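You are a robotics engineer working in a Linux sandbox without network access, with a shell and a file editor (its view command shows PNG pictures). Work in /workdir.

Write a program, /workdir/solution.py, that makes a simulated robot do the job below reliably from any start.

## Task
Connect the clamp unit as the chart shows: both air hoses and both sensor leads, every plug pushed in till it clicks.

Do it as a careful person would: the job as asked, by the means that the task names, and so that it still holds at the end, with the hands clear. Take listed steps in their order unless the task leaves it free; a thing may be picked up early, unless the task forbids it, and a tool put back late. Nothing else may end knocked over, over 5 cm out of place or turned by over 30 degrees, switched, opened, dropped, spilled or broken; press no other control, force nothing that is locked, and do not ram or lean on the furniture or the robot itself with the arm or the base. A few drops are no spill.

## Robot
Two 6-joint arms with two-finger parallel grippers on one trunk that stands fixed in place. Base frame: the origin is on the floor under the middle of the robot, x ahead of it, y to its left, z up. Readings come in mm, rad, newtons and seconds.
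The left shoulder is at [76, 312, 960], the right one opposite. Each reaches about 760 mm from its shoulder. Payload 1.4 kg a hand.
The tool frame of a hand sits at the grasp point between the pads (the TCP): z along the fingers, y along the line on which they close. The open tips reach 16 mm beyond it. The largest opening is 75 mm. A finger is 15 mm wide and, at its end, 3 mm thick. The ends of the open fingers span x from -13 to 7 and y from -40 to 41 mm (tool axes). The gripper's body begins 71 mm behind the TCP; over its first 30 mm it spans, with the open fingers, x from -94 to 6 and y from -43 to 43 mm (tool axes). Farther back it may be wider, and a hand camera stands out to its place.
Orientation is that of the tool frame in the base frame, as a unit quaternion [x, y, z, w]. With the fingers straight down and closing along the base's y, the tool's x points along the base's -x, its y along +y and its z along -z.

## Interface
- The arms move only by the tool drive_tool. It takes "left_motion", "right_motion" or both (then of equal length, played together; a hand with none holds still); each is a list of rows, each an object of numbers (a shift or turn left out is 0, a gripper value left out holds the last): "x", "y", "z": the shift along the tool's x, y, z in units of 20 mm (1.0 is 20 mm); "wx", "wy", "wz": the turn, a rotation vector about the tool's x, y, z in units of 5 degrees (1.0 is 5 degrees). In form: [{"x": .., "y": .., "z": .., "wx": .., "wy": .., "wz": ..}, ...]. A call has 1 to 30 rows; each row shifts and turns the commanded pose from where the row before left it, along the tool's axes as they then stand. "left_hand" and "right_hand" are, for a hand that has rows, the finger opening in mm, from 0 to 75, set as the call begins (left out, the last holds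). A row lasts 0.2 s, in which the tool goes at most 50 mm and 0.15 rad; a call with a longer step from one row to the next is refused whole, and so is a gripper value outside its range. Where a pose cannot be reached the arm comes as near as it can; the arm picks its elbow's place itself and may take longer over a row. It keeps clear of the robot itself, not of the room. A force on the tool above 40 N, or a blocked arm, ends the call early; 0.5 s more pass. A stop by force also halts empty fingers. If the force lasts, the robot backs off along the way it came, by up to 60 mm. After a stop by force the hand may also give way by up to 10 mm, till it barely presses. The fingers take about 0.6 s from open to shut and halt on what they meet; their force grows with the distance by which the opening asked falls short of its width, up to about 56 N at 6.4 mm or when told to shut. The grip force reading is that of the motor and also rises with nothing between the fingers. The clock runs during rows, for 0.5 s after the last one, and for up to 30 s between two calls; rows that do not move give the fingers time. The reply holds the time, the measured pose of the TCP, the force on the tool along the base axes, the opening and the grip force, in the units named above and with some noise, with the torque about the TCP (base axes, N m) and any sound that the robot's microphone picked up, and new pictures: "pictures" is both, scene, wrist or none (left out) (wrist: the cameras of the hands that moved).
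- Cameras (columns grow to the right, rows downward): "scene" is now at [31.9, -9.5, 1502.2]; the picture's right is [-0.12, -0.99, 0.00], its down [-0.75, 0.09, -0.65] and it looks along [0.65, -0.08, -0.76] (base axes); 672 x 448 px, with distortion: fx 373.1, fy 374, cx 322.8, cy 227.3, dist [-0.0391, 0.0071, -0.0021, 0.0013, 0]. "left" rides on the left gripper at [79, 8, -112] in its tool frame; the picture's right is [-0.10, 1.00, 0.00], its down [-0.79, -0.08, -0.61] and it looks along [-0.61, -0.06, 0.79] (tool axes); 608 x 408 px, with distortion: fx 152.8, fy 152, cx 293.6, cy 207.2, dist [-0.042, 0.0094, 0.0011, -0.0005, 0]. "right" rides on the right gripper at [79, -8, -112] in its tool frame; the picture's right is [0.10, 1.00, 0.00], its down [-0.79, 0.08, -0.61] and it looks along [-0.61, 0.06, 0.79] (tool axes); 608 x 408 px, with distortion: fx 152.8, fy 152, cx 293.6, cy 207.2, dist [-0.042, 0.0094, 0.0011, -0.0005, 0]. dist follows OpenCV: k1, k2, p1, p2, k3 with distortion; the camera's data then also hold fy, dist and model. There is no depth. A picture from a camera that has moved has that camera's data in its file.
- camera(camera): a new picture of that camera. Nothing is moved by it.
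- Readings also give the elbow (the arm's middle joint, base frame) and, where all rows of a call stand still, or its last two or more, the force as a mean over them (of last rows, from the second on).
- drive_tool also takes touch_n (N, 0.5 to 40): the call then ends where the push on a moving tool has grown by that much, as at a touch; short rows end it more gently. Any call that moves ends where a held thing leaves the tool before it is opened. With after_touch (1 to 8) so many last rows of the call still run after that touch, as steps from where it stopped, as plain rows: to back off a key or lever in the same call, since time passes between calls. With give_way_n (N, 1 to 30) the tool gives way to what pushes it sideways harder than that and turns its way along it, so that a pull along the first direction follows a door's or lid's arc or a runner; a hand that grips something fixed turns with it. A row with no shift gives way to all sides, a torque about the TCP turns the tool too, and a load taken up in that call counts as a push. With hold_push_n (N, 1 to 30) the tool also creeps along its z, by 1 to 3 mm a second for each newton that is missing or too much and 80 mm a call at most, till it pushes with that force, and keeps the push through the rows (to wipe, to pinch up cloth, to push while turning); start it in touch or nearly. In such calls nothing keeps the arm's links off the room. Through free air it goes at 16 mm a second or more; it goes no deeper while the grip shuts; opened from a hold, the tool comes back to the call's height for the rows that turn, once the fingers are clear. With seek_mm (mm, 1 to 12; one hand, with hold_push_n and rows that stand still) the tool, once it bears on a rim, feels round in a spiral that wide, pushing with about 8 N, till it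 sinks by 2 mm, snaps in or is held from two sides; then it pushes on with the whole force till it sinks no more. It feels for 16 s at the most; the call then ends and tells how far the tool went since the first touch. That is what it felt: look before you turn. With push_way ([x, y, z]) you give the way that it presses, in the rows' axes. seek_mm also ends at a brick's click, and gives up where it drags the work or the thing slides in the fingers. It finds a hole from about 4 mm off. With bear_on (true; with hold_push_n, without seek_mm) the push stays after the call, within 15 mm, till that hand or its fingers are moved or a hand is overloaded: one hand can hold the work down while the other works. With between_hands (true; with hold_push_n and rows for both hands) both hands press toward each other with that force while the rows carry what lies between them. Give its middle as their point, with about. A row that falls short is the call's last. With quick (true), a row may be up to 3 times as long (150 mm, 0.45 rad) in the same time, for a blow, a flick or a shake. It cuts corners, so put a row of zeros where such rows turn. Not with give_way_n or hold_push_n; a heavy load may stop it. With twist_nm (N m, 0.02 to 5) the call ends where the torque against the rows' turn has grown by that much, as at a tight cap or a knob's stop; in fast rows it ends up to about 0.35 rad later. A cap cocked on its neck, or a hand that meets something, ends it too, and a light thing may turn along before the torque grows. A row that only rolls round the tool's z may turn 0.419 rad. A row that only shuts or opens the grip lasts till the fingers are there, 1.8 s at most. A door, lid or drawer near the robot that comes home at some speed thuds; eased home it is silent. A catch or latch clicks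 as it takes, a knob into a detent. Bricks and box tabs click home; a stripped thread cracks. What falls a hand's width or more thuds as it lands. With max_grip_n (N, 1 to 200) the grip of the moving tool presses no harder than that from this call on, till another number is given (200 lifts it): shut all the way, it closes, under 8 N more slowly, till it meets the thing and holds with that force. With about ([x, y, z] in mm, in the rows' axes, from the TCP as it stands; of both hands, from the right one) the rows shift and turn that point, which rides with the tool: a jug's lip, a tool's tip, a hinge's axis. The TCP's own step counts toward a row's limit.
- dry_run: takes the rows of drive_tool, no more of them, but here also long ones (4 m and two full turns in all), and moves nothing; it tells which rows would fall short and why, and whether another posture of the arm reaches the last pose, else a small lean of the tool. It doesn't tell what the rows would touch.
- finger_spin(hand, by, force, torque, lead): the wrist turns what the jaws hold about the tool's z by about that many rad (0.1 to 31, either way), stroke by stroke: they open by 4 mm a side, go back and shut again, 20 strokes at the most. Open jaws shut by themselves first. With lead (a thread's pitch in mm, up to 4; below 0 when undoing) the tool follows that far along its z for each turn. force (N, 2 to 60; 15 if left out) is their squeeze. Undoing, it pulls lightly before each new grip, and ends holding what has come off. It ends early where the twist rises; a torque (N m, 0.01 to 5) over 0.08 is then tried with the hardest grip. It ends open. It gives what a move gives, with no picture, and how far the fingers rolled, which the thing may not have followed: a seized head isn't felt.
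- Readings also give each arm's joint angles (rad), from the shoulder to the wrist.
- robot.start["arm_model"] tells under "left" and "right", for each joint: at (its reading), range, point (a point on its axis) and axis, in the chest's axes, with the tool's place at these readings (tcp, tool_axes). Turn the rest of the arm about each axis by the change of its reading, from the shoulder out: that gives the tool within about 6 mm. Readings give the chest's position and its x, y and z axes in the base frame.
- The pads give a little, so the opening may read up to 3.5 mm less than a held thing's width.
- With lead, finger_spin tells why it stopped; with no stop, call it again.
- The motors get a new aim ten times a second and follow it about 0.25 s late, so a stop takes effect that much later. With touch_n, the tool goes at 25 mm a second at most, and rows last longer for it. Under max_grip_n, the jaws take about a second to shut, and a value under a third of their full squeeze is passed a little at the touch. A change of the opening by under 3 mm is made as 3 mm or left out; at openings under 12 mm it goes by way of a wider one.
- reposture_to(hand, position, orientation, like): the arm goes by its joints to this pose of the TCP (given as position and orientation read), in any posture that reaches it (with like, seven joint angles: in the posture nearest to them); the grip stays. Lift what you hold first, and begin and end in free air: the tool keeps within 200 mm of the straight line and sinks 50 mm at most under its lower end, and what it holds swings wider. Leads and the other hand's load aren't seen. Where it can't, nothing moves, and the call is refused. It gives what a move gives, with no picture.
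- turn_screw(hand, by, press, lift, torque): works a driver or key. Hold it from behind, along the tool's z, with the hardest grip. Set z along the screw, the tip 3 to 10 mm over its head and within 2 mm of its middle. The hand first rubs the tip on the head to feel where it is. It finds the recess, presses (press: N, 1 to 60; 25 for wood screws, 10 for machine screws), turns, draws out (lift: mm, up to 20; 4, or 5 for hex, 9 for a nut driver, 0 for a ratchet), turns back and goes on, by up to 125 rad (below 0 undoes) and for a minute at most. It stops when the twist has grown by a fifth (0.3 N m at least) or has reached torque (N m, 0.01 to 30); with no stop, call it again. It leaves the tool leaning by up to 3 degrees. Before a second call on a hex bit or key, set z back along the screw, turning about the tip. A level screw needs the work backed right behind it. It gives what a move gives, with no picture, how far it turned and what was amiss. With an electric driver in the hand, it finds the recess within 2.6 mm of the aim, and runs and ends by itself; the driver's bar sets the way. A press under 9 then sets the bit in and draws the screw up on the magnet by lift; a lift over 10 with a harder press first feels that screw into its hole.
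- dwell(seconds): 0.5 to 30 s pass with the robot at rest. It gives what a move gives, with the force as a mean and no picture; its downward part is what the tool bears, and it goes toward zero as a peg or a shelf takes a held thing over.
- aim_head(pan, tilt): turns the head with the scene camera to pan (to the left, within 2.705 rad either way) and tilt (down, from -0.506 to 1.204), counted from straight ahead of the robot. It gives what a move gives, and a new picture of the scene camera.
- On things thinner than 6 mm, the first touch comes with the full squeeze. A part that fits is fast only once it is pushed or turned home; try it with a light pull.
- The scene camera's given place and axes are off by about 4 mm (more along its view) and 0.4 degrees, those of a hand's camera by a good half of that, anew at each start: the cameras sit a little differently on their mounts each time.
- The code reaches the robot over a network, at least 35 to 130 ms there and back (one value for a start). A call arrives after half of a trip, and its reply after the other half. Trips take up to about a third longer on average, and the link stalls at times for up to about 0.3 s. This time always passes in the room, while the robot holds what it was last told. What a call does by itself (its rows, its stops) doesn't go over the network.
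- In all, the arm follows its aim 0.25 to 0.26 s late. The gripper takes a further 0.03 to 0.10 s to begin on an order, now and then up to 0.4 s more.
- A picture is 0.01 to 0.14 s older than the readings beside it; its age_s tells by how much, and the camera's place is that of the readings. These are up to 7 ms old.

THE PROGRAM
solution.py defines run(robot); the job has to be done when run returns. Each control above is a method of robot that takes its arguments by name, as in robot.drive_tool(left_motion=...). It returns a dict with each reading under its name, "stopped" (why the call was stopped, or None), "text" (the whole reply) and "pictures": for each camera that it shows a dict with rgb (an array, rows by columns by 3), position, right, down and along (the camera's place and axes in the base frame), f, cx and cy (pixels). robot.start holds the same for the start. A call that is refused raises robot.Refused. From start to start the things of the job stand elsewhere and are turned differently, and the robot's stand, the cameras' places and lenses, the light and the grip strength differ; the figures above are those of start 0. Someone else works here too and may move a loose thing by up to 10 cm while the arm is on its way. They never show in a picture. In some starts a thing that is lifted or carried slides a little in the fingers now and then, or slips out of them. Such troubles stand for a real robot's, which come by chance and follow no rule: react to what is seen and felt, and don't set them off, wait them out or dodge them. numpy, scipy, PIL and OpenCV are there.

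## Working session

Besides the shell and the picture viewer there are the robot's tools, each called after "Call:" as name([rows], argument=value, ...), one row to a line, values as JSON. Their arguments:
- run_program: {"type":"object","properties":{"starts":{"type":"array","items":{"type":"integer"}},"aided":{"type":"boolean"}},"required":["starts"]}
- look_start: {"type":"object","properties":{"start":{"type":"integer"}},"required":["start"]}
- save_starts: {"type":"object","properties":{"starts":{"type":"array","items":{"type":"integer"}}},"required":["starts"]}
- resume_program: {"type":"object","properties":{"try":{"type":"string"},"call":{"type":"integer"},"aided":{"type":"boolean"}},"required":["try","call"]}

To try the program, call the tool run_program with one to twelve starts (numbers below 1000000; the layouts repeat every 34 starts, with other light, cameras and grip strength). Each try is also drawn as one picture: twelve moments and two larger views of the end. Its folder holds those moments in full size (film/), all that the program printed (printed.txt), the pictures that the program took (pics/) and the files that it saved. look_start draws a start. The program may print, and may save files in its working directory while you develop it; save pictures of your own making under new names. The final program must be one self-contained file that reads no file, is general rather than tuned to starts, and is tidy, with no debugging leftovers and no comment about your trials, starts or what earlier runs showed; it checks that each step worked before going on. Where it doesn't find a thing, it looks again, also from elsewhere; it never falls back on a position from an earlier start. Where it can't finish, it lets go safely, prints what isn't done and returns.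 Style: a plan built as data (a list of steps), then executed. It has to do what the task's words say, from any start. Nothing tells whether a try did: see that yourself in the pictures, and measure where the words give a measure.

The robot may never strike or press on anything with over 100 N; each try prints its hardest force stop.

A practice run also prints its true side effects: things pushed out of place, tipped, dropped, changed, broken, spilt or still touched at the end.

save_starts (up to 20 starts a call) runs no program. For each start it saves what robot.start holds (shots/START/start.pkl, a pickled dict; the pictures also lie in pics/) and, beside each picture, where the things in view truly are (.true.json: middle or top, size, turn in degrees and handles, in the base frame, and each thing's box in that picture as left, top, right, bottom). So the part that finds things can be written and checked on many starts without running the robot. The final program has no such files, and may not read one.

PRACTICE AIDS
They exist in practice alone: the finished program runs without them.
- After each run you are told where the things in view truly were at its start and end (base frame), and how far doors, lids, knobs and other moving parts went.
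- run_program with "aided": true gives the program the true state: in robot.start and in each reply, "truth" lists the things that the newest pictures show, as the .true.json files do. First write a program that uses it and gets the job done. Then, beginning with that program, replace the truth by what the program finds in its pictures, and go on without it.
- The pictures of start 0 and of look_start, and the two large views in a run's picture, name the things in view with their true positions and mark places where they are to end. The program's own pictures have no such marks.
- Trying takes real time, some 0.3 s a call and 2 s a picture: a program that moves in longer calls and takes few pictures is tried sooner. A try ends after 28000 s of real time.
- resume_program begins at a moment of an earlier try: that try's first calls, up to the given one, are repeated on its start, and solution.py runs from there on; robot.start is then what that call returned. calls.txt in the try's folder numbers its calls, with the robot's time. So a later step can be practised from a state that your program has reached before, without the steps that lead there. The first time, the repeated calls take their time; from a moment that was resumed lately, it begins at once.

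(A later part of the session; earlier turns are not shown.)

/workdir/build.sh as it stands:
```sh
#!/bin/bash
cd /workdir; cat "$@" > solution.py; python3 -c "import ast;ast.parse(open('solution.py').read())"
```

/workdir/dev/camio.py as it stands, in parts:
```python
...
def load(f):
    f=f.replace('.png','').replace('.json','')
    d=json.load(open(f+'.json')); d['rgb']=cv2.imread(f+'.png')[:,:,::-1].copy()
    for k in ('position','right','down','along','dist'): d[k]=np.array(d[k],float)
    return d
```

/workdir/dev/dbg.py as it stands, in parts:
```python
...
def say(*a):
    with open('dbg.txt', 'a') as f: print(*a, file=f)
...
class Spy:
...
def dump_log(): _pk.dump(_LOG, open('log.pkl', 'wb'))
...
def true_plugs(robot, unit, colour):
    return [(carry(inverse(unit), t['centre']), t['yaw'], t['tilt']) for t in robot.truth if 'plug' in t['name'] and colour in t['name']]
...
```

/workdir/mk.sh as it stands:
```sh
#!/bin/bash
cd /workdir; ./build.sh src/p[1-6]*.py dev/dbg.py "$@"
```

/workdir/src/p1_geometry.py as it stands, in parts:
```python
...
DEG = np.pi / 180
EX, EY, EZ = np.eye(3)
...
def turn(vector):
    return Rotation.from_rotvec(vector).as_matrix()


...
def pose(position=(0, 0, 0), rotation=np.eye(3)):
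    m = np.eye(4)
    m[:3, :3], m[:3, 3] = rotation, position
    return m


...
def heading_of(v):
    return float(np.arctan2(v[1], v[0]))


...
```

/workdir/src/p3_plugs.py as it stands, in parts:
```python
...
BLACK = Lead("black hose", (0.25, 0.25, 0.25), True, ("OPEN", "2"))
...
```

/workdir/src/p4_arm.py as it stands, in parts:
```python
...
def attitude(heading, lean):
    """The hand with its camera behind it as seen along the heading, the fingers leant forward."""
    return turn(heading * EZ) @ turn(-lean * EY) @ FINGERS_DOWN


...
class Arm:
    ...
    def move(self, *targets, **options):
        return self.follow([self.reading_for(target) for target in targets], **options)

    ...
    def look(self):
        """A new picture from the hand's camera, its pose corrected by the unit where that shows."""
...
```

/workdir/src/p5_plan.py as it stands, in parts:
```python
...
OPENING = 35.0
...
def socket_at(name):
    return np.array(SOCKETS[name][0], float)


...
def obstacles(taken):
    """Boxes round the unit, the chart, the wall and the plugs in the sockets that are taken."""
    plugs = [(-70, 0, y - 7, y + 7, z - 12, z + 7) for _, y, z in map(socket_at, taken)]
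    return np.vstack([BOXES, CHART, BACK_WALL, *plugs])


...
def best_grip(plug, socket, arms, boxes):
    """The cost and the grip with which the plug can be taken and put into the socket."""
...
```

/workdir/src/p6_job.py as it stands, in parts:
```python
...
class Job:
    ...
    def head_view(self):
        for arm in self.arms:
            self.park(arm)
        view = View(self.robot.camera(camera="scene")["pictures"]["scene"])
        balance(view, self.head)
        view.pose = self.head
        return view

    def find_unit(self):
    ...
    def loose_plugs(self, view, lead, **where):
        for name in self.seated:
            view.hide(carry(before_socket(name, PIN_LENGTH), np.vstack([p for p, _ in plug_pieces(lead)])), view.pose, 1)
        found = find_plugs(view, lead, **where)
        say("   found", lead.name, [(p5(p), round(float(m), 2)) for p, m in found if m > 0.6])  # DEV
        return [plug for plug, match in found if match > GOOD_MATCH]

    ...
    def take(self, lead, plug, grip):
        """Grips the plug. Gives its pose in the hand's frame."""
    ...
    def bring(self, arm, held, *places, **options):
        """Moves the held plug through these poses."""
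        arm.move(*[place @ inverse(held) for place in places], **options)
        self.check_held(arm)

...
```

```bash
cd /workdir; sed -E 's/array//g; s/ +/ /g' runs/016_start5/dbg.txt | cut -c1-230 | head -150
```

```text
unit [463.13 -74. 740. ] 0.5721814585951609
4 learn 0.83 [-0.5 7. -1.2 0.2 1.4 0.9] t 11.7 at [-94.48 158.36 128.65] lag [-4. 1.4 -0.2 -0.1 0.8 -0.7] F [-0.8, 1.5, 0.3] w 35.0 0.1 []
5 learn 0.75 [-0.1 6.9 -1.6 -0.1 1.7 1.3] t 14.5 at [-88.8 230.9 128.72] lag [ 0.9 -0.2 -0.6 0.3 -0.1 1.1] F [0.2, 0.3, -1.3] w 35.0 0.0 []
7 learn 0.86 [ 1.3 4. -1.1 0.4 1.1 1.5] t 20.5 at [ -91.97 -146.29 127.77] lag [-3.2 -0.3 -1.1 0.1 0.8 0.9] F [-0.6, -0.9, -0.1] w 35.0 0.0 []
8 learn 0.85 [ 3.4 6.4 -0.8 0.6 0.7 1.3] t 23.3 at [ -85.71 -228.74 130.64] lag [ 1.9 -2.1 0.6 -0.2 -0.3 -1. ] F [-1.8, 1.0, -1.1] w 35.0 0.1 []
 found black hose [(([-101.4, 453. , 7.2, -0.6, 84. ]), 0.94), (([-135.4, 86.6, 7.2, -0.8, -94.5]), 0.92)]
 truth [(([-97., 454., 7.]), -5.0, 90), (([-135., 77., 7.]), -5.0, 90)]
plan black hose OPEN left False 28.0 0.0 [4.0, 0.0]
11 hover 0.67 t 32.8 at [-135.67 96.18 83.44] lag [-0.7 1.5 2.1 0.5 0.2 0.6] F [0.3, 0.0, 0.5] w 35.0 0.1 []
 found black hose [(([-135.8, 85.6, 7.1, -0.2, -95.3]), 0.96)]
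13 touch 0.65 sunk -1.0 t 36.6 at [-136.17 93.65 17.6 ] lag [-2.4 0.8 0. 0.5 0.7 0.5] F [-1.2, 1.4, 3.1] w 34.8 0.1 ["stopped in row 5 (left hand): the force on the tool changed by as much as was asked; the commanded pose now lies
 between [-135.8 88.4 7.4 -0.1 -96.3] 0.94 miss [ 0.9 1.4 0.2 0. -0.5 -1.1]
14 shut t 38.6 at [-135.67 93.65 17.7 ] lag [-1.9 0.8 0.1 0.4 0.7 0.5] F [-0.5, -0.5, 0.6] w 12.6 51.7 []
 held [-0.91 0. 11.05] [-0.88 -0. 0.47]
18 front 0.80 tip [-9.87 0.35 -2. ] t 46.7 at [-46.44 61.12 57.6 ] lag [-3.6 -1. -1. -0.5 0.8 0. ] F [-1.4, 1.4, -0.9] w 12.6 52.0 []
 feel [-8.75 -0.49 -0.63] [-2.53 2. -0.22]
 feel [-4.92 -0.62 -0.38] [-2.08 1.49 -0.03]
 feel [-2.8 -0.47 0.19] [-2.56 2.02 -0.04]
 feel [-0.52 0.51 1.19] [-1.71 1.14 0.07]
 feel [0.3 0.46 0.24] [-2.95 1.85 0.25]
 feel [0.51 0.56 0.3 ] [-3.1 1.78 -0.07]
 feel [0.39 0.66 0.03] [-4.5 1.88 2.34]
 feel [ 0.74 1.02 -0.25] [-5.16 0.01 5.7 ]
 push 6 [2.01 0.6 1. ] [-3.6 0.58 0.92] [-0.1 -0.3 0.2] []
 push 8 [4.38 1.25 1.59] [-7.27 0.05 0.38] [ 0.1 0.3 -0.1] []
 push 10 [7.4 0.95 1.64] [-8.41 0.5 -0.37] [ 0.2 0.7 -0.2] []
 push 12 [7.96 1.93 1.84] [-15.18 2.61 1.43] [-0.3 0.7 -0.1] []
 push 15 [8.79 2.66 2.09] [-15.26 0.39 0.81] [-0.1 0.3 -0.2] []
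 push 18 [9.65 3.21 2.22] [-15.94 -1.71 2.88] [-0.3 0.2 -0.1] []
 push 21 [14.09 2.45 2.27] [-23.48 4.42 4.92] [-0. 0.6 -0.1] ['heard: snap']
 eased [11.49 0.53 0.54] [ 1.08 -2.84 4.03] True
TROUBLE the left arm: out of reach
 found black hose []
 truth [(([-14., 54., 50.]), 91.0, 91)]
TROUBLE no loose plug of the black hose is in view
 found black hose []
 truth [(([-14., 54., 50.]), 91.0, 91)]
TROUBLE no loose plug of the black hose is in view
 found black hose []
 truth [(([-14., 54., 50.]), 91.0, 91)]
TROUBLE no loose plug of the black hose is in view
 found black hose []
 truth [(([-14., 54., 50.]), 91.0, 91)]
TROUBLE no loose plug of the black hose is in view
 found black hose []
 truth [(([-14., 54., 50.]), 91.0, 91)]
TROUBLE no loose plug of the black hose is in view
 found black hose []
 truth [(([-14., 54., 50.]), 91.0, 91)]
TROUBLE no loose plug of the black hose is in view
 found black hose []
 truth [(([-14., 54., 50.]), 91.0, 91)]
TROUBLE no loose plug of the black hose is in view
 found yellow lead [(([-148.6, -410.8, 7.2, -0.3, -92.1]), 0.96), (([-140.2, -39.8, 7.3, 0.3, 86.7]), 0.95), (([-143.2, -100.7, 7.1, 0.1, -92.8]), 0.75), (([-149.5, -249.3, 7.1, 0.1, -99.3]), 0.75), (([-144.7, -223.6, 7.1, 0.1, -9
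 truth [(([-142., -41., 7.]), -1.0, 90), (([-153., -419., 7.]), -1.0, 90)]
plan yellow lead SWITCH right False 28.0 0.0 [4.0, 0.0]
48 hover 0.63 t 100.7 at [-145.68 -49. 84.75] lag [-3.5 1.2 3.3 -0.3 -0.3 0.3] F [-0.5, 0.0, 1.4] w 35.0 0.1 []
 found yellow lead [(([-142. , -42.1, 7.4, -0.5, 88.5]), 0.97)]
50 touch 0.66 sunk 0.6 t 104.9 at [-139.98 -48.75 16.32] lag [-1.9 2.2 0. 0.1 0. 0.4] F [-0.8, -0.2, 3.5] w 34.8 0.0 ["stopped in row 6 (right hand): the force on the tool changed by as much as was asked; the commanded pose now li
 between [-141.7 -40.7 7.1 0.2 89.4] 0.96 miss [-2. 0.5 -0.1 -0.4 -0.4 0.7]
51 shut t 106.8 at [-139.27 -48.84 16.92] lag [-1.2 2.1 0.6 0.1 0. 0.4] F [0.1, 0.1, -0.9] w 12.6 52.0 []
 held [-2.48 0. 12.25] [-0.88 0. 0.48]
55 front 0.75 tip [-9.68 -0.27 -1.79] t 114.9 at [-48.71 -11.27 58.07] lag [-3.1 0.5 -0.3 -0.5 -0.4 -0.1] F [0.7, 0.3, 0.1] w 12.6 52.0 []
 feel [-6.55 0.77 0.56] [-1.6 -0.68 -0.07]
 feel [-5.95 -0.36 -1.04] [-1.54 -0.8 0.35]
 feel [-2.05 1.2 1.02] [-1.93 -0.96 0.25]
 feel [-2.31 0.99 -0.06] [-2.12 -1.07 0.31]
 feel [-0.2 -0.13 -1.06] [-2.01 -0.9 0.27]
 feel [2.17 0.71 0.84] [-1.21 -1.11 -0.11]
 feel [ 2.85 -0.39 -0.51] [-2.48 -1.62 1.56]
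 feel [ 3. -0.95 -0.47] [-3.89 -0.58 4.05]
 feel [ 2.9 -0.19 -0.57] [-2.37 -0.7 3.93]
 feel [ 2.83 -1.07 -0.57] [-4.18 -0.45 3.41]
 push 6 [ 3.46 -1.35 -0.43] [-5.44 0. 5.69] [ 0.1 -0.2 0.1] []
 push 8 [ 9.35 -0.77 1.18] [-5.15 -0.78 -1.79] [-0.2 1.2 0.1] []
 push 10 [10.39 -1.47 1.5 ] [-12.35 -2.2 0.23] [-0. 1.1 0.1] []
 push 12 [10.9 -2.03 1.78] [-11.18 -0.09 -3.81] [0.1 0.4 0. ] []
 push 15 [10.99 -2.42 1.24] [-13.44 0.64 0.61] [0.1 0.1 0.2] []
 push 18 [15.55 -2.31 1.64] [-18.35 -1.46 4.22] [-0. 0.9 0.2] ['heard: snap']
 eased [13.97 1.97 0.68] [-0.94 -1.34 -3.45] True
 found yellow lead [(([-167. , -292.5, 7.2, -0.2, -89.4]), 0.95), (([-62.7, -22.7, 7.2, 0. , 24.3]), 0.83), (([-76.4, -27.9, 7.2, 0. , 34.9]), 0.78), (([-120. , -66. , 7.2, -0.2, 65.3]), 0.74), (([ -99.7, -43.3, 7.2, 0. , -146.4])
 truth [(([-14., -16., 50.]), -90.0, 90), (([-170., -301., 7.]), 1.0, 90)]
plan yellow lead X2 right False 28.0 0.0 [0.0]
80 hover 0.60 t 157.2 at [-168.61 -281.22 83.75] lag [-2.8 3.6 2.4 0.2 0.3 0.8] F [-0.4, -0.8, 1.0] w 34.6 0.0 []
 found yellow lead [(([-166.8, -291.7, 7.6, -0.9, -89.6]), 0.97)]
82 touch 0.57 sunk -0.5 t 161.4 at [-167.06 -284.74 17.35] lag [-2.3 2.3 0. 0.2 0.6 0.6] F [0.1, 2.4, 4.3] w 34.6 0.1 ["stopped in row 6 (right hand): the force on the tool changed by as much as was asked; the commanded pose now l
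 between [-167.8 -291.9 7.1 0.3 -88.7] 0.96 miss [-0.9 -0.1 -0.1 -0.1 -0.1 0.6]
83 shut t 163.3 at [-167.46 -284.64 17.54] lag [-2.7 2.4 0.2 0.2 0.6 0.6] F [0.4, -0.8, 0.4] w 12.6 52.1 []
 held [-2.18 -0. 12.04] [-0.88 0. 0.47]
87 front 0.66 tip [-4.28 1.06 0.63] t 172.1 at [ -43.42 -229.28 59.9 ] lag [-1.2 3.6 0.4 0.5 0.2 -0.1] F [-1.3, 0.1, 0.1] w 12.6 52.2 []
 feel [-3.86 0.58 -0.37] [-1.74 0.4 0.77]
 feel [-1.34 1.47 0.03] [-1.71 -0.1 0.16]
 feel [ 0.17 -0.2 -0.07] [-1.56 0.52 0.28]
 feel [ 1.36 -0.58 -0.15] [-2.03 0.29 0.16]
 feel [ 2.01 0.05 -0.94] [-1.06 -0.19 0.13]
 feel [ 1.85 0.32 -1.28] [-3.6 -0.14 2.52]
 feel [ 1.96 0.52 -1.48] [-3.55 -0.21 3.81]
 feel [ 2.16 -0.46 -1.26] [-2.9 -0.39 7.5 ]
 feel [ 1.79 -0.26 -1.16] [-5.77 0.68 6.19]
 push 6 [ 4.08 0.46 -0.33] [-3.76 0.12 1.13] [-0. -0.1 -0.1] []
 push 8 [8.29 0.62 0.56] [-9.48 -0.29 -0.19] [-0.1 0.9 -0.2] []
 push 10 [8.22 0.78 0.39] [-10.65 -0.24 0.79] [ 0. 0.6 -0.2] []
 push 12 [8.62 0.62 0.25] [-13.27 0.13 3.25] [-0.1 0.2 0. ] []
 push 15 [ 9.53 -0.07 0.27] [-17.1 0.28 5.75] [-0.1 0.1 0.1] []
 push 18 [14.2 -0.36 1.74] [-18.02 0.29 2.9 ] [-0.2 1. 0.2] ['heard: snap']
 eased [12.9 -0.72 -0.51] [0.81 0.13 4.25] True
 found blue hose [(([ 35. , 419.6, 7.2, 0.5, -145.6]), 0.94), (([ -8.2, 481.9, 7.2, 0.7, -145.4]), 0.94)]
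 truth [(([ -6., 475., 7.]), -55.0, 90), (([ 36., 413., 7.]), -55.0, 90)]
plan blue hose 4 left True 28.0 0.0 [10.0, 14.0]
turn round to [ 40. 459.6 7.2 -0. -69.4]
111 hover 0.64 t 215.1 at [ 30.37 427.64 81.05] lag [-2.2 9.8 -0.5 -0.1 -0.1 0.1] F [0.9, 0.9, 0.8] w 34.6 0.1 []
 found blue hose [(([ 36.8, 421.3, 6.9, 2. , -145.3]), 0.96)]
113 touch 0.39 sunk -0.1 t 218.8 at [ 35.62 422.94 16.54] lag [-2.5 11.7 0. 0.5 0.1 0.3] F [0.5, -0.8, 3.5] w 34.6 0.0 ["stopped in row 5 (left hand): the force on the tool changed by as much as was asked; the commanded pose now l
 between [ 38. 421.7 7.2 0.2 -144.8] 0.83 miss [ 1.1 -2.1 0. -0.7 -0.1 0.3]
114 shut t 220.7 at [ 35.63 423.92 16.54] lag [-2.5 12.7 0. 0.5 0.2 0.4] F [0.0, -0.8, 0.8] w 12.6 52.1 []
 found blue hose [(([-53.7, 452.3, 7.2, 0.7, -79.3]), 0.94), (([ 37.6, 474.7, 7.2, 0.5, -69.8]), 0.94), (([-71.9, 591.7, 7.3, -2.4, 74.1]), 0.81), (([-42.6, 604.7, 7.1, -0.4, 23.1]), 0.75), (([-28. , 607.6, 7.4, -2.2, 136.1]), 0.6
 truth [(([-50., 444., 7.]), 11.0, 90), (([ 43., 466., 7.]), 21.0, 90)]
plan blue hose 4 left False 28.0 0.0 [4.0, 0.0]
121 hover 0.74 t 240.3 at [ 30.73 494.89 85.3 ] lag [-4.7 12.4 2.5 0.5 0.2 1.5] F [-0.8, 0.8, 1.2] w 34.6 0.0 []
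 found blue hose [(([ 39.7, 471.8, 7.5, 0.5, -70.4]), 0.96)]
123 touch 0.68 sunk -1.0 t 244.2 at [ 38.94 479.08 17.93] lag [-2.7 12.2 0. 0.1 0.1 1.4] F [1.3, 0.9, 3.6] w 34.6 0.2 ["stopped in row 5 (left hand): the force on the tool changed by as much as was asked; the commanded pose now li
 between [ 39.7 472.2 7.1 0.4 -70.1] 0.95 miss [-1.7 0.2 -0.1 0.2 0.1 0.4]
124 shut t 246.2 at [ 37.23 478.39 17.84] lag [-4.4 11.5 -0.1 0.1 0.4 1.4] F [1.6, 1.9, 3.6] w 12.6 52.2 []
 held [-1.43 -0. 11.62] [-0.88 0. 0.48]
128 front 0.70 tip [-6.75 -0.17 0.86] t 256.9 at [-45.01 225.08 60.07] lag [ 3. 11.4 0.5 0.1 -0.6 1.3] F [-1.8, 1.2, -0.5] w 12.6 51.3 []
 feel [-6.73 0.56 -0.44] [-0.93 -0.31 0.01]
 feel [-6.24 -0.02 -1.14] [-1.96 0.9 0.31]
 feel [-2.62 -0.44 0.74] [-1.54 0.87 -0.2 ]
 feel [ 0.7 -1.59 0.54] [-1.9 0.84 0.05]
 feel [2.04 0.75 0.06] [-1.59 0.86 -0.14]
 feel [ 2.1 0.61 -0.16] [-1.87 1.15 0.16]
 feel [ 2.6 1.2 -0.32] [-3.21 0.75 0.19]
 feel [ 2.85 1.2 -0.72] [-1.95 -0.17 3.96]
 feel [ 2.67 0.53 -1.04] [-2.96 0.25 5.84]
 feel [ 2.33 0.99 -1.12] [-6.59 1.43 5.51]
 push 6 [ 3.23 1.46 -0.34] [-4.16 -0.35 6.16] [-0.1 -0. 0. ] []
 push 8 [8.63 1.31 0.92] [-8.04 1.58 -0.46] [-0.1 1.1 -0.1] []
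 push 10 [9.13 1.83 1.04] [-11.85 0.63 0.25] [-0.3 0.8 -0.2] []
 push 12 [9.29 2.19 0.92] [-12.2 0.13 0.06] [ 0.1 0.3 -0.2] []
 push 15 [10.34 2.11 1.56] [-11.65 0.11 1.23] [-0.2 -0. -0. ] []
 push 18 [14.18 2.42 1.12] [-23.73 1.73 12.15] [-0.4 0.9 -0.1] ['heard: snap']
 eased [13.87 -0.58 0.54] [ 3.11 -0.89 -1.83] True
 found blue hose [(([-45.7, 121.7, 7.2, -0. , -21.7]), 0.94)]
 truth [(([-42., 114., 7.]), 69.0, 90), (([-12., 219., 50.]), 90.0, 90)]
plan blue hose SHUT left False 28.0 0.0 [0.0]
153 hover 0.71 t 299.2 at [-53.05 135.03 81.89] lag [-0.4 10.5 0.1 0.2 0.2 0.2] F [-0.2, 1.3, 0.2] w 34.6 0.0 []
 found blue hose [(([-47.3, 122.2, 7.9, 0.9, -20.8]), 0.96)]
155 touch 0.54 sunk 0.7 t 303.2 at [-53.17 125.65 16.94] lag [ 0.3 10.8 0. 0.3 -0. -0.2] F [-0.7, 0.1, 5.3] w 34.6 0.1 ["stopped in row 6 (left hand): the force on the tool changed by as much as was asked; the commanded pose now l
 between [-46.4 121.7 7.2 0.7 -21.1] 0.96 miss [-0.7 -1.3 -0. -0.1 0.3 -0. ]
156 shut t 305.1 at [-52.77 125.65 17.04] lag [ 0.7 10.8 0.1 0.2 -0.1 0.2] F [-0.7, 0.8, 0.2] w 13.5 52.5 []
```

View /workdir/runs/016_start5/film.png

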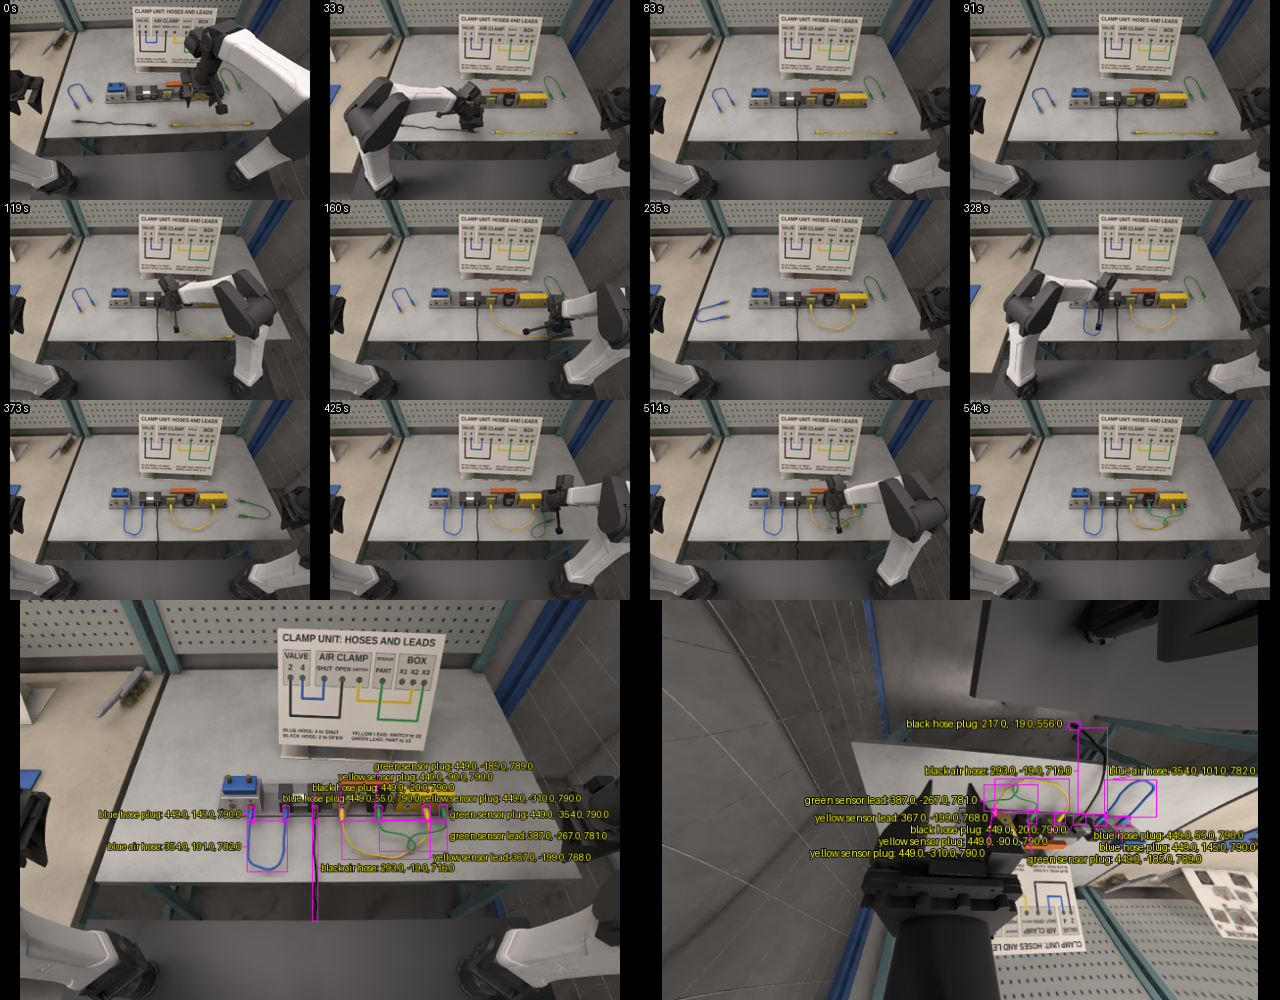

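```bash
cd /workdir && cat > dev/lg.py <<'E'
import sys,re,pickle
run=sys.argv[1]; pat=sys.argv[2] if len(sys.argv)>2 else None
for l in open(f'runs/{run}/dbg.txt'):
    l=re.sub(r' +',' ',l.replace('array','').replace('((','(').rstrip()); l=re.sub(r'\["stopped in row.*as was asked.*','[touch]',l); l=re.sub(r' lag \[[^]]*\]','',l)
    if pat and not re.search(pat,l): continue
    print(l[:200])
E
ls -la --time-style=full-iso runs/016_start5/pics | sed -n '4p;$p'; ls -la --time-style=full-iso runs/016_start7/pics | sed -n '4p;$p'; ls runs/016_start5/pics/*.png | wc -l
python3 - <<'E'
import pickle
for r in ('016_start5','016_start7'):
    for i,(n,k,rep) in enumerate(pickle.load(open(f'/workdir/runs/{r}/log.pkl','rb'))):
        for l in rep.get('text','').split('\n'):
            if 'reach' in l or 'thud' in l:
                h='left' if 'left_motion' in k else 'right'
                print(r,i+1,len(k[h+'_motion']),l[:260],rep[h+'_position'],rep[h+'_joint angles'])
E
python3 dev/lg.py 016_start5 '^(?! (feel|push))' | tail -42; echo; python3 dev/lg.py 016_start7 '^(?! (feel|push))' | grep -v "no loose" | sed -n '30,200p'
```

```text
-rw-r--r-- 1 agent agent    274 1970-01-01 00:00:00.000000000 +0000 000_left.json
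-rw-r--r-- 1 agent agent 407058 1970-01-01 00:00:00.000000000 +0000 329_scene.png
-rw-r--r-- 1 agent agent    275 1970-01-01 00:00:00.000000000 +0000 000_left.json
-rw-r--r-- 1 agent agent 349449 1970-01-01 00:00:00.000000000 +0000 289_scene.png
66
016_start5 38 4 left hand out of reach, approached as far as the arm can: row 1 (row 1: the arm can't take that pose from this posture; short by 0.0 mm and 0.052 rad) [435.9, -21.6, 802.2] [0.764, 0.782, 0.0, 1.482, 0.483, 1.906, 0.686]
016_start5 199 27 right hand out of reach, approached as far as the arm can: row 7 (row 7: joint 4 at its end (1 is at the shoulder); short by 24.0 mm and 0.017 rad) [505.1, -505.3, 897.6] [-0.515, 1.021, 0.0, 0.627, 1.541, 1.075, -1.705]
016_start7 127 29 left hand out of reach, approached as far as the arm can: row 7 (row 7: joint 4 at its end (1 is at the shoulder); short by 13.0 mm and 0.0 rad) [497.9, 509.3, 909.0] [-0.536, 0.958, 0.0, 0.705, 1.515, 1.058, -1.717]
016_start7 142 28 left hand out of reach, approached as far as the arm can: row 9 (row 9: joint 4 at its end (1 is at the shoulder); short by 5.0 mm and 0.0 rad) [395.7, 503.9, 960.2] [-0.66, 0.543, 0.0, 1.216, 1.511, 1.058, -1.868]
016_start7 157 28 left hand out of reach, approached as far as the arm can: row 9 (row 9: joint 4 at its end (1 is at the shoulder); short by 7.0 mm and 0.0 rad) [389.2, 503.6, 962.1] [-0.665, 0.522, 0.0, 1.239, 1.517, 1.07, -1.883]
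016_start7 169 28 left hand out of reach, approached as far as the arm can: row 9 (row 9: joint 4 at its end (1 is at the shoulder); short by 9.0 mm and 0.0 rad) [388.3, 495.7, 958.8] [-0.649, 0.517, 0.0, 1.26, 1.517, 1.075, -1.895]
016_start7 184 27 left hand out of reach, approached as far as the arm can: row 9 (row 9: joint 4 at its end (1 is at the shoulder); short by 9.0 mm and 0.0 rad) [381.2, 494.8, 957.5] [-0.66, 0.497, 0.0, 1.297, 1.515, 1.075, -1.923]
016_start7 236 29 right hand out of reach, approached as far as the arm can: row 7 (row 7: joint 4 at its end (1 is at the shoulder); short by 27.0 mm and 0.0 rad) [536.0, -426.2, 892.8] [-0.346, 1.023, 0.0, 0.646, 1.531, 1.07, -1.789]
 found green lead [([ 71.1, -367.9, 7.2, 0.6, -173.2]), 0.96)]
184 touch 0.42 sunk -0.2 t 355.1 at [ 70.56 -366.92 16.9 ] F [-1.8, 0.7, 0.9] w 34.6 0.0 [touch]
 between [ 70.7 -368.8 7.1 -0.2 -172.5] 0.86 miss [-1.3 -2.1 -0.1 -0.6 0.4 0.6]
185 shut t 357.0 at [ 71.06 -366.53 16.99] F [-1.8, 1.0, 0.6] w 12.6 52.4 []
 found green lead [([ -52.6, -398.3, 7.2, 0.4, 79.7]), 0.96), ([ 45.1, -417.5, 7.2, 0.2, 64.7]), 0.96)]
 truth [([ 42., -419., 7.]), 158.0, 90), ([ -57., -399., 7.]), 171.0, 90)]
plan green lead X3 right False 28.0 0.0 [5.5, 0.0]
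192 hover 0.70 t 377.9 at [ 43.91 -418.39 85.52] F [-0.5, 0.4, 0.5] w 34.6 0.2 []
 found green lead [([ 43.8, -417. , 7.4, -0.3, 68.3]), 0.97)]
194 touch 0.92 sunk -1.5 t 381.9 at [ 42.8 -420.28 18.25] F [-2.6, 1.7, 0.5] w 34.6 0.0 [touch]
 between [ 42.9 -418.7 7. 0.4 66.9] 0.95 miss [-2.8 -5.4 -0.1 -0.7 0.5 -1.3]
197 touch 0.97 sunk -2.2 t 385.7 at [ 40.44 -425.59 18.55] F [-1.3, 0.9, 3.0] w 34.6 0.1 [touch]
 between [ 42.8 -419.1 7. 0.5 67.2] 0.94 miss [-0.5 -0.5 -0.2 -0.4 1.2 -0.3]
198 shut t 387.7 at [ 41.13 -426.61 19.17] F [-3.1, 2.5, 0.6] w 12.7 52.0 []
 held [-1.34 0. 11.8 ] [-0.87 -0. 0.49]
TROUBLE the right arm: out of reach
 found green lead [([ -73.3, -398.4, 7.3, 0.6, 35.9]), 0.95), ([ -57.3, -416.4, 7.2, 0.4, 63.5]), 0.93)]
 truth [([ -60., -418., 7.]), 154.0, 90), ([ -75., -400., 7.]), 130.0, 90)]
plan green lead X3 right False 28.0 0.0 [4.0, 0.0]
207 hover 0.81 t 408.2 at [ -62.26 -419.95 84.7 ] F [0.1, 0.7, -0.2] w 34.7 0.1 []
 found green lead [([ -59.4, -416. , 7.5, -0.9, 64.3]), 0.97), ([ -75.7, -396.1, 7.3, -0.3, 40. ]), 0.97)]
209 touch 0.78 sunk -4.2 t 411.8 at [ -60.38 -422.9 21.44] F [0.9, -1.6, -1.1] w 34.6 0.1 [touch]
 between [ -60.7 -421. 6.9 0.7 64.2] 0.94 miss [-3.9 -4.7 -0.3 0.1 0.5 -0. ]
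212 touch 0.76 sunk -4.0 t 415.7 at [ -64.67 -426.38 20.62] F [0.3, 0.0, -0.5] w 34.6 0.0 [touch]
 between [ -60.8 -419.8 6.9 0.6 64.9] 0.94 miss [ 0.5 -0.2 -0.2 -0.1 0.2 0.5]
213 shut t 417.6 at [ -64.87 -426.18 20.82] F [-0.1, -0.3, -0.8] w 12.6 51.7 []
 held [-2.09 -0. 12.19] [-0.88 0. 0.48]
217 front 0.63 tip [-5.04 0.6 -0.1 ] t 428.0 at [ -44.32 -274.44 59.27] F [-1.9, -0.9, -0.1] w 12.6 51.6 []
 eased [-2.19 1.5 -1.58] [-1.73 -0.01 -1.6 ] False
238 front 0.65 tip [-8.06 1.26 0.81] t 457.6 at [ -47.27 -274.57 60.88] F [-2.2, 0.4, 0.6] w 12.6 52.0 []
 eased [10.77 1.84 2.39] [ 0.73 -1.04 1.11] True
 found green lead [([ -71. , -316. , 7.2, -0.5, -83.4]), 0.89), ([-144.4, -231.4, 7.1, -0.3, 110. ]), 0.8), ([ -69.5, -292.8, 7.2, -0. , -18.4]), 0.8), ([-120.7, -274. , 7.1, -0.1, 158. ]), 0.77), ([-
 truth [([ -17., -281., 50.]), 90.0, 90), ([ -74., -326., 7.]), 7.0, 90)]
plan green lead PART right False 28.0 -18.0 [np.float64(6.1113369887881195)]
259 hover 0.39 t 494.5 at [ -71.56 -303.64 86.05] F [0.7, 0.6, 0.9] w 34.6 0.0 []
 found green lead [([ -72. , -316.6, 8. , -0.2, -82.1]), 0.94)]
261 touch 0.30 sunk 1.3 t 498.6 at [ -70.6 -307.76 16.24] F [2.5, 1.0, 2.4] w 34.6 0.1 [touch]
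 between [ -72.9 -318.5 7. 0.7 -82.6] 0.93 miss [-0.9 -3.4 -0.2 0.2 0.1 -0.2]
262 shut t 500.7 at [ -71.1 -307.85 16.24] F [-1.2, 0.2, 2.6] w 12.7 51.8 []
 held [-5.09 -0. 13.77] [-0.87 0. 0.48]
266 front 0.62 tip [-7.5 1.01 -0.04] t 509.9 at [ -49.7 -104.93 59.32] F [-2.7, -0.8, 0.8] w 12.6 52.3 []
 eased [12.46 1.12 -0.14] [ 1.79 0.06 -3.64] True

51 hover 0.62 t 101.5 at [-82.52 -52.96 83.47] F [0.6, 0.2, 1.6] w 35.1 0.0 []
 found yellow lead [([-83. , -41.9, 7.4, -0.6, 80.7]), 0.97)]
53 touch 0.46 sunk -0.0 t 105.7 at [-83.36 -46.03 16.9 ] F [-0.7, -1.1, 3.6] w 34.8 0.0 [touch]
 between [-83.6 -38.4 7.1 0.1 81.3] 0.96 miss [-1.4 0.2 -0. -0.2 -0.5 0.2]
54 shut t 107.7 at [-82.25 -46.72 17.01] F [0.3, 0.7, 3.6] w 12.7 51.1 []
 held [-2.09 0. 11.97] [-0.88 0. 0.47]
58 front 0.79 tip [-8.12 0.85 -0.29] t 115.6 at [-46.52 -9.93 59.65] F [-1.5, -0.7, -0.6] w 12.7 50.9 []
 eased [16.28 0.13 0.11] [0.06 1.46 2.97] True
 found yellow lead [([-152. , -294.4, 7.2, -0. , -84.7]), 0.95), ([-53. , -14.5, 7.2, -0. , 22.1]), 0.9), ([-115.1, -58.8, 7.2, 0. , 63.6]), 0.76), ([ -75.2, -22.7, 7.2, 0.2, -160.2]), 0.75), ([ -94. 
 truth [([-18., -11., 50.]), -90.0, 90), ([-152., -301., 7.]), 6.0, 90)]
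plan yellow lead X2 right False 28.0 0.0 [0.0]
82 hover 0.65 t 156.9 at [-150.51 -284.32 82.12] F [0.7, -1.0, 1.6] w 34.6 0.0 []
 found yellow lead [([-153. , -293. , 7.6, -1. , -84.4]), 0.97)]
84 touch 0.61 sunk 0.5 t 161.2 at [-154.12 -287.14 16.43] F [1.2, 1.6, 1.0] w 34.6 0.1 [touch]
 between [-151.2 -295.2 7.1 0.2 -83.7] 0.96 miss [ 2. -0.6 -0. 1.1 0.2 1.1]
85 shut t 163.4 at [-156.53 -287.85 16.44] F [0.4, 0.6, 0.8] w 12.7 51.0 []
 held [-2.6 0. 12.36] [-0.87 0. 0.49]
89 front 0.67 tip [-5.37 0.94 0.4 ] t 172.1 at [ -45.05 -229.64 60.02] F [-0.7, -0.8, -1.0] w 12.7 51.3 []
 eased [14.93 1.64 -0.1 ] [1.34 0.23 0.14] True
 found blue hose [([ 5.7, 448.6, 7.1, 1. , -172. ]), 0.94), ([ 16.2, 373.5, 7.1, 0.9, -171.9]), 0.93)]
 truth [([ -6., 447., 7.]), -82.0, 90), ([ 6., 371., 7.]), -82.0, 90)]
plan blue hose 4 left True 28.0 0.0 [14.0, 10.0]
turn round to [ 20. 473.5 7.2 -0. -65.3]
110 hover 0.76 t 209.7 at [ 19.19 371.94 82.79] F [0.1, -0.3, 0.9] w 34.6 0.1 []
 found blue hose [([ 15.9, 373.2, 6.9, 2.1, -171.5]), 0.96)]
112 touch 0.63 sunk -0.9 t 213.5 at [ 14.48 373.14 17.25] F [-2.7, -0.8, 1.3] w 34.6 0.0 [touch]
 between [ 14.4 373.7 7.1 0.2 -171. ] 0.9 miss [-1.5 0.9 -0.1 0.3 0.2 0.4]
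113 shut t 215.5 at [ 14.27 374.53 16.85] F [-0.8, -1.1, 1.8] w 12.7 51.1 []
 found blue hose [([-43.4, 447.4, 7.2, 0.7, -70.6]), 0.94), ([ 35.2, 476.5, 7.2, 0.6, -65.7]), 0.93), ([-62.9, 598.5, 7.2, -2.2, 46.8]), 0.74)]
 truth [([-50., 442., 7.]), 19.0, 90), ([ 29., 472., 7.]), 24.0, 90)]
plan blue hose 4 left False 28.0 0.0 [4.0, 0.0]
120 hover 0.88 t 235.3 at [ 36.52 485.73 80.55] F [-0.4, 0.5, 0.0] w 34.6 0.1 []
 found blue hose [([ 32.2, 476.1, 7.6, 0.1, -65.9]), 0.96)]
122 touch 0.81 sunk -0.4 t 239.2 at [ 30.99 481.46 17.51] F [-2.2, 0.2, 1.2] w 34.6 0.0 [touch]
 between [ 31.2 477.3 7.1 0.5 -64.9] 0.95 miss [-3. 2.6 -0.1 0.2 0.1 1.4]
125 touch 0.79 sunk -1.3 t 242.9 at [ 28.21 482.73 17.89] F [-1.8, -2.5, 0.4] w 34.8 0.8 [touch]
 between [ 30.3 478.9 7.1 0.5 -65.1] 0.95 miss [-1.1 3. -0.1 0.3 0.6 0.4]
126 shut t 244.9 at [ 28.59 484.02 18.19] F [-2.0, -2.0, 0.1] w 12.7 51.3 []
 held [ 0.78 0. 10.47] [-0.87 0. 0.49]
TROUBLE the left arm: out of reach
 found blue hose [([-112.5, 452.8, 7.2, 0.7, -53.9]), 0.94), ([-66.8, 476.5, 7.2, 0.6, -66.4]), 0.94)]
 truth [([-118., 447., 7.]), 35.0, 90), ([-73., 471., 7.]), 24.0, 90)]
plan blue hose 4 left False 28.0 0.0 [4.0, 0.0]
135 hover 0.64 t 265.9 at [-73.71 479.23 84.74] F [1.4, -0.6, 0.5] w 34.6 0.2 []
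 found blue hose [([-70. , 475.6, 7.9, -0.3, -65.7]), 0.96)]
137 touch 0.92 sunk -0.5 t 269.9 at [-73.37 480.01 17.93] F [1.2, 1.9, 4.6] w 34.6 0.0 [touch]
 between [-70.6 477.2 7.1 0.7 -65.8] 0.95 miss [-0.4 4. -0.1 0.2 0.1 0.1]
140 touch 0.84 sunk -1.8 t 273.8 at [-73.09 482.78 18.42] F [0.4, 0.5, 0.6] w 34.6 0.1 [touch]
 between [-71.7 478.6 7.1 0.7 -65.1] 0.95 miss [-1.7 2.6 -0.1 0.7 0.1 0.4]
141 shut t 275.8 at [-73. 483.58 18.42] F [-0.3, 0.3, 0.0] w 12.7 50.8 []
 held [ 0.72 -0. 10.51] [-0.87 0. 0.49]
TROUBLE the left arm: out of reach
 found blue hose [([-143.2, 445.8, 7.2, 0.8, -67.8]), 0.94), ([-70.8, 472.6, 7.2, 0.7, -66.9]), 0.94)]
 truth [([-150., 440., 7.]), 21.0, 90), ([-77., 468., 7.]), 23.0, 90)]
plan blue hose 4 left False 28.0 0.0 [5.100118614950215, 0.0]
150 hover 0.63 t 296.5 at [-79.33 475.89 82.01] F [-0.4, 0.6, 0.6] w 34.6 0.2 []
 found blue hose [([-73.8, 471.5, 7.8, 0.4, -66.7]), 0.96)]
152 touch 0.89 sunk -0.7 t 300.5 at [-76.6 476.31 18.08] F [-0.6, -1.3, -0.2] w 34.6 0.1 [touch]
 between [-75. 473.2 7.1 0.6 -66.1] 0.96 miss [-1.4 3.7 -0.1 0.2 0.1 0.8]
155 touch 0.95 sunk -1.8 t 304.2 at [-77.81 480.77 18.39] F [-0.4, 0.0, -0.1] w 34.6 0.1 [touch]
 between [-75.2 473.6 7.1 0.6 -66.6] 0.96 miss [-0.4 -0.3 -0. 0.2 0.4 -0.2]
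156 shut t 306.1 at [-76.83 481.66 18.79] F [-0.6, -1.1, 0.9] w 12.7 51.1 []
 held [-2.19 -0. 12.04] [-0.88 -0. 0.48]
TROUBLE the left arm: out of reach
 found blue hose [([-155. , 444.6, 7.2, 0.8, -71.8]), 0.94), ([-75.9, 468.8, 7.2, 0.6, -67.7]), 0.94)]
 truth [([-162., 439., 7.]), 17.0, 90), ([-82., 464., 7.]), 22.0, 90)]
plan blue hose 4 left False 28.0 0.0 [5.559593092362809, 0.0]
165 hover 0.62 t 327.7 at [-83.96 471.09 82.62] F [-0.5, 0.2, 0.6] w 34.6 0.0 []
 found blue hose [([-78.5, 468.1, 7.9, -0.2, -68. ]), 0.96)]
167 touch 0.95 sunk -0.4 t 331.7 at [-80.85 473.86 17.71] F [0.0, -0.2, 4.8] w 34.6 0.0 [touch]
 between [-79.6 469.3 7.1 0.6 -67.3] 0.95 miss [-1.7 2.3 -0.1 0.4 0.1 0.4]
168 shut t 333.6 at [-80.65 474.06 18.01] F [0.0, 0.5, 0.4] w 12.7 50.7 []
 held [ 0.43 -0. 10.65] [-0.87 0. 0.49]
TROUBLE the left arm: out of reach
 found blue hose [([-158. , 443.7, 7.2, 0.9, -73.1]), 0.94), ([-79. , 463.8, 7.2, 0.7, -70. ]), 0.93)]
 truth [([-165., 438., 7.]), 16.0, 90), ([-86., 459., 7.]), 20.0, 90)]
plan blue hose 4 left False 28.0 0.0 [5.99113044570227, 0.49525846080870156]
177 hover 0.57 t 354.8 at [-88.06 468.58 82.69] F [0.8, 0.4, 0.9] w 34.6 0.1 []
 found blue hose [([-81.6, 463.5, 7.7, 0.4, -69.9]), 0.96)]
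179 touch 0.97 sunk -0.6 t 358.9 at [-84.5 467.99 17.87] F [-1.4, 0.1, 3.5] w 34.6 0.0 [touch]
 between [-82.9 464.8 7.1 0.5 -69.4] 0.95 miss [-1. 3.8 -0.1 0.2 -0. 0.3]
182 touch 0.83 sunk -1.3 t 362.7 at [-85.15 469.64 17.99] F [-0.5, 0.3, 3.2] w 34.6 0.0 [touch]
 between [-83.3 465.3 7.1 0.6 -69.3] 0.95 miss [-0.7 2.7 -0.1 0.7 -0.1 -0.1]
183 shut t 364.6 at [-84.66 470.53 17.79] F [1.4, 1.3, -0.6] w 12.7 51.2 []
 held [ 0.41 0. 10.68] [-0.87 -0. 0.49]
TROUBLE the left arm: out of reach
 found blue hose [([-166.5, 442.8, 7.2, 0.8, -73.2]), 0.94), ([-85.6, 459.7, 7.2, 0.7, -70.5]), 0.93)]
 truth [([-173., 436., 7.]), 16.0, 90), ([-92., 455., 7.]), 19.0, 90)]
plan blue hose 4 left False 28.0 0.0 [6.309784719325804, 0.668930038298142]
192 hover 0.53 t 386.2 at [-94.21 460.14 83.57] F [0.8, -0.3, 1.0] w 34.6 0.0 []
 found blue hose [([-88.5, 460. , 7.8, -0.4, -70.6]), 0.96)]
194 touch 0.92 sunk -0.6 t 390.2 at [-89.75 464.57 18.01] F [0.3, -0.7, 2.5] w 34.6 0.0 [touch]
 between [-89.2 460.7 7.1 0.6 -70.2] 0.95 miss [-2. 3.2 -0.1 0.3 0.1 0.2]
197 touch 0.88 sunk -1.2 t 393.9 at [-90.55 466.44 17.78] F [2.1, 1.1, 4.1] w 34.6 0.1 [touch]
 between [-89. 460.8 7.1 0.7 -69.8] 0.95 miss [-1.1 1.4 -0.1 0.3 0.6 0.5]
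198 shut t 395.8 at [-89.57 467.94 18.47] F [-1.3, -0.5, 0.7] w 12.7 50.9 []
 held [-0.55 -0. 11.18] [-0.87 0. 0.49]
202 front 0.71 tip [-6.75 0.09 -1.82] t 406.3 at [-43.72 225.74 57.76] F [-3.0, -0.1, -0.4] w 12.7 51.3 []
 eased [12.19 -0.93 1.93] [ 2.67 -0.05 -10.34] True
 found green lead [([ 37.6, -394.9, 7.2, 0.3, 141.6]), 0.95), ([ -8.8, -454.8, 7.2, 0.4, 142.1]), 0.95)]
 truth [([ 34., -393., 7.]), -128.0, 90), ([ -12., -454., 7.]), -128.0, 90)]
plan green lead X3 right True 28.0 0.0 [10.0, 14.0]
turn round to [ 60. -434.9 7.2 -0. 76.5]
222 hover 0.61 t 442.9 at [ 38.13 -392.92 85.13] F [0.0, 0.8, 1.2] w 34.6 0.0 []
 found green lead [([ 38.6, -394.5, 7.1, 0.8, 142.3]), 0.97)]
224 touch 0.61 sunk 0.9 t 446.7 at [ 38.34 -393.74 15.55] F [1.4, 0.3, 3.7] w 34.6 0.0 [touch]
 between [ 39.9 -395.6 7.2 -0.1 142.3] 0.94 miss [ 0.7 -1.3 -0. 0.2 -0. 0.2]
225 shut t 448.6 at [ 38.35 -394.74 15.55] F [-0.5, 0.3, 0.1] w 12.7 50.7 []
 found green lead [([ 70.6, -437.8, 7.2, 0.2, 77.7]), 0.96), ([ -32.4, -440.5, 7.2, 0.4, 91. ]), 0.96)]
 truth [([ 69., -434., 7.]), 170.0, 90), ([ -34., -437., 7.]), -176.0, 90)]
plan green lead X3 right False 28.0 0.0 [0.0, 5.904912240475645]
232 hover 0.81 t 468.9 at [ 71.84 -447.93 83.16] F [-0.7, 0.7, 0.7] w 34.6 0.1 []
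 found green lead [([ 70.2, -437.2, 7.2, -0.2, 80.8]), 0.97)]
234 touch 0.00 sunk -1.0 t 473.1 at [ 70.6 -444.61 17.72] F [-2.3, 0.9, -0.4] w 34.6 0.1 [touch]
 between [ 70.3 -436.2 7. 0.4 81. ] 0.95 miss [-1.5 0.9 -0.2 0.1 0.2 0.1]
235 shut t 474.9 at [ 70.3 -445.31 17.53] F [-1.1, 0.7, 0.9] w 12.7 51.3 []
 held [-2.72 0. 12.38] [-0.88 0. 0.47]
TROUBLE the right arm: out of reach
 found green lead [([ -57. , -444.9, 7.3, 0.4, 23.7]), 0.85), ([ -74.7, -430.3, 7.3, 1.7, 85.3]), 0.84)]
 truth [([ -78., -425., 8.]), 176.0, 85), ([ -50., -444., 7.]), 119.0, 90)]
 found green lead [([ -57.3, -445.1, 7.3, 0.2, 23.3]), 0.85), ([ -74.7, -430.3, 7.3, 1.7, 85.1]), 0.84)]
 truth [([ -78., -425., 8.]), 176.0, 85), ([ -50., -444., 7.]), 119.0, 90)]
 found green lead [([ -57.3, -445.2, 7.3, 0.3, 23. ]), 0.85), ([ -74.7, -430.3, 7.3, 1.7, 85.2]), 0.84)]
 truth [([ -78., -425., 8.]), 176.0, 85), ([ -50., -444., 7.]), 119.0, 90)]
 found green lead [([ -57.1, -445. , 7.3, 0.4, 23.6]), 0.85), ([ -74.7, -430.3, 7.3, 1.7, 85.1]), 0.84)]
 truth [([ -78., -425., 8.]), 176.0, 85), ([ -50., -444., 7.]), 119.0, 90)]
 found green lead [([ -57.1, -445. , 7.3, 0.4, 23.4]), 0.85), ([ -74.8, -430.2, 7.3, 1.7, 85.5]), 0.84)]
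 truth [([ -78., -425., 8.]), 176.0, 85), ([ -50., -444., 7.]), 119.0, 90)]
 found green lead [([ -57.2, -445.1, 7.3, 0.3, 23.4]), 0.85), ([ -74.8, -430.3, 7.3, 1.7, 85. ]), 0.84)]
 truth [([ -78., -425., 8.]), 176.0, 85), ([ -50., -444., 7.]), 119.0, 90)]
```

```bash
cd /workdir && python3 - <<'E'
import pickle,numpy as np
L=pickle.load(open('/workdir/runs/016_start5/log.pkl','rb'))
for i in range(30,41):
    n,k,rep=L[i]; 
    if 'left_motion' in k: print(i+1,[{a:round(b,2) for a,b in r.items()} for r in k['left_motion'][:1]],k.get('left_hand'),rep['left_position'],rep['left_orientation'],rep['left_width'],rep['left_contact_force'])
E
cat > dev/x5.py <<'E'
def run(robot):
    robot = Spy(robot); job = Job(robot); t0 = _tm.time()
    try:
        job.find_unit(); arm = job.arms[0]
        arm.move(pose((-90, 200, 130), attitude(-50 * DEG, 28 * DEG)), opening=OPENING, picture=True); arm.look()
        plugs = sorted(job.loose_plugs(job.head_view(), BLACK)[:2], key=lambda p: p[1, 3])
        plug = plugs[FIRST]; socket = BLACK.sockets[FIRST]
        grip = best_grip(plug, socket, job.arms[:1], obstacles([]))[1]
        held = job.take(BLACK, plug, grip); y = socket_at(socket)[1]; h = heading_of(plug[:3, 0])
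        def go(x, y, z, h):
            job.bring(arm, held, pose((x, y, z), turn(h * EZ)), stride=15); robot.camera(camera='scene')
            say('STEP', robot.n, x, round(y), z, round(h / DEG), [(np.round(c), t) for c, t, _ in true_plugs(robot, job.unit, 'black')], round(_tm.time() - t0))
        go(plug[0, 3], plug[1, 3], 50, h)
        go(-42, y, 50, h)
        for k in (0.7, 0.45, 0.2, 0): go(-42, y, 50, k * h)
        go(-55, y, 50, 0); go(-70, y, 50, 0)
    finally: dump_log()
FIRST = 0
E
./mk.sh dev/x5.py
```

```text
31 [{'x': -0.02, 'y': 0.19, 'z': 0.0, 'wx': -0.15, 'wy': 0.03, 'wz': 0.05}] None [437.0, -19.8, 804.1] [0.001, 0.967, -0.002, 0.256] 12.6 [-15.7, -0.1, 1.8]
32 [{'x': -0.25, 'y': -0.03, 'z': 0.08, 'wx': 0.01, 'wy': -0.2, 'wz': -0.08}] None [438.0, -19.2, 804.3] [0.002, 0.967, -0.001, 0.255] 12.6 [-14.2, -3.7, 4.9]
33 [{'x': -0.22, 'y': -0.12, 'z': 0.06, 'wx': 0.08, 'wy': -0.19, 'wz': -0.11}] None [443.9, -19.9, 804.1] [0.001, 0.966, -0.003, 0.258] 12.6 [-23.3, 4.8, 5.7]
34 [{'x': 0.19, 'y': 0.14, 'z': -0.11, 'wx': -0.08, 'wy': 0.2, 'wz': 0.12}] None [441.5, -19.9, 805.7] [0.002, 0.967, -0.004, 0.256] 12.6 [-7.2, -7.3, -4.7]
35 [{'x': 0.16, 'y': -0.19, 'z': -0.06, 'wx': 0.19, 'wy': 0.15, 'wz': -0.01}] None [439.7, -22.2, 805.6] [0.004, 0.967, -0.007, 0.255] 12.6 [-5.1, 2.1, -9.1]
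36 [{'x': 0.23, 'y': 0.12, 'z': -0.02, 'wx': -0.09, 'wy': 0.21, 'wz': 0.08}] None [437.3, -21.9, 803.9] [0.005, 0.968, -0.005, 0.25] 12.6 [-0.1, -0.5, -5.1]
37 [{'x': 0.22, 'y': 0.09, 'z': 0.05, 'wx': -0.08, 'wy': 0.15, 'wz': 0.04}] None [436.7, -21.5, 802.7] [0.005, 0.967, -0.006, 0.254] 12.6 [1.8, -2.0, 3.6]
38 [{'x': 0.0, 'y': 0.0, 'z': 0.0, 'wx': 0.0, 'wy': 0.0, 'wz': 0.0}] 35.0 [435.9, -21.6, 802.2] [0.005, 0.967, -0.006, 0.253] 34.6 [0.4, -0.3, 1.1]
39 [{'x': -0.8, 'y': -0.01, 'z': -1.42, 'wx': 0.0, 'wy': 0.0, 'wz': 0.0}] None [225.5, 477.3, 995.5] [-0.008, 1.0, 0.0, 0.005] 34.6 [-0.5, -0.7, -1.3]
```

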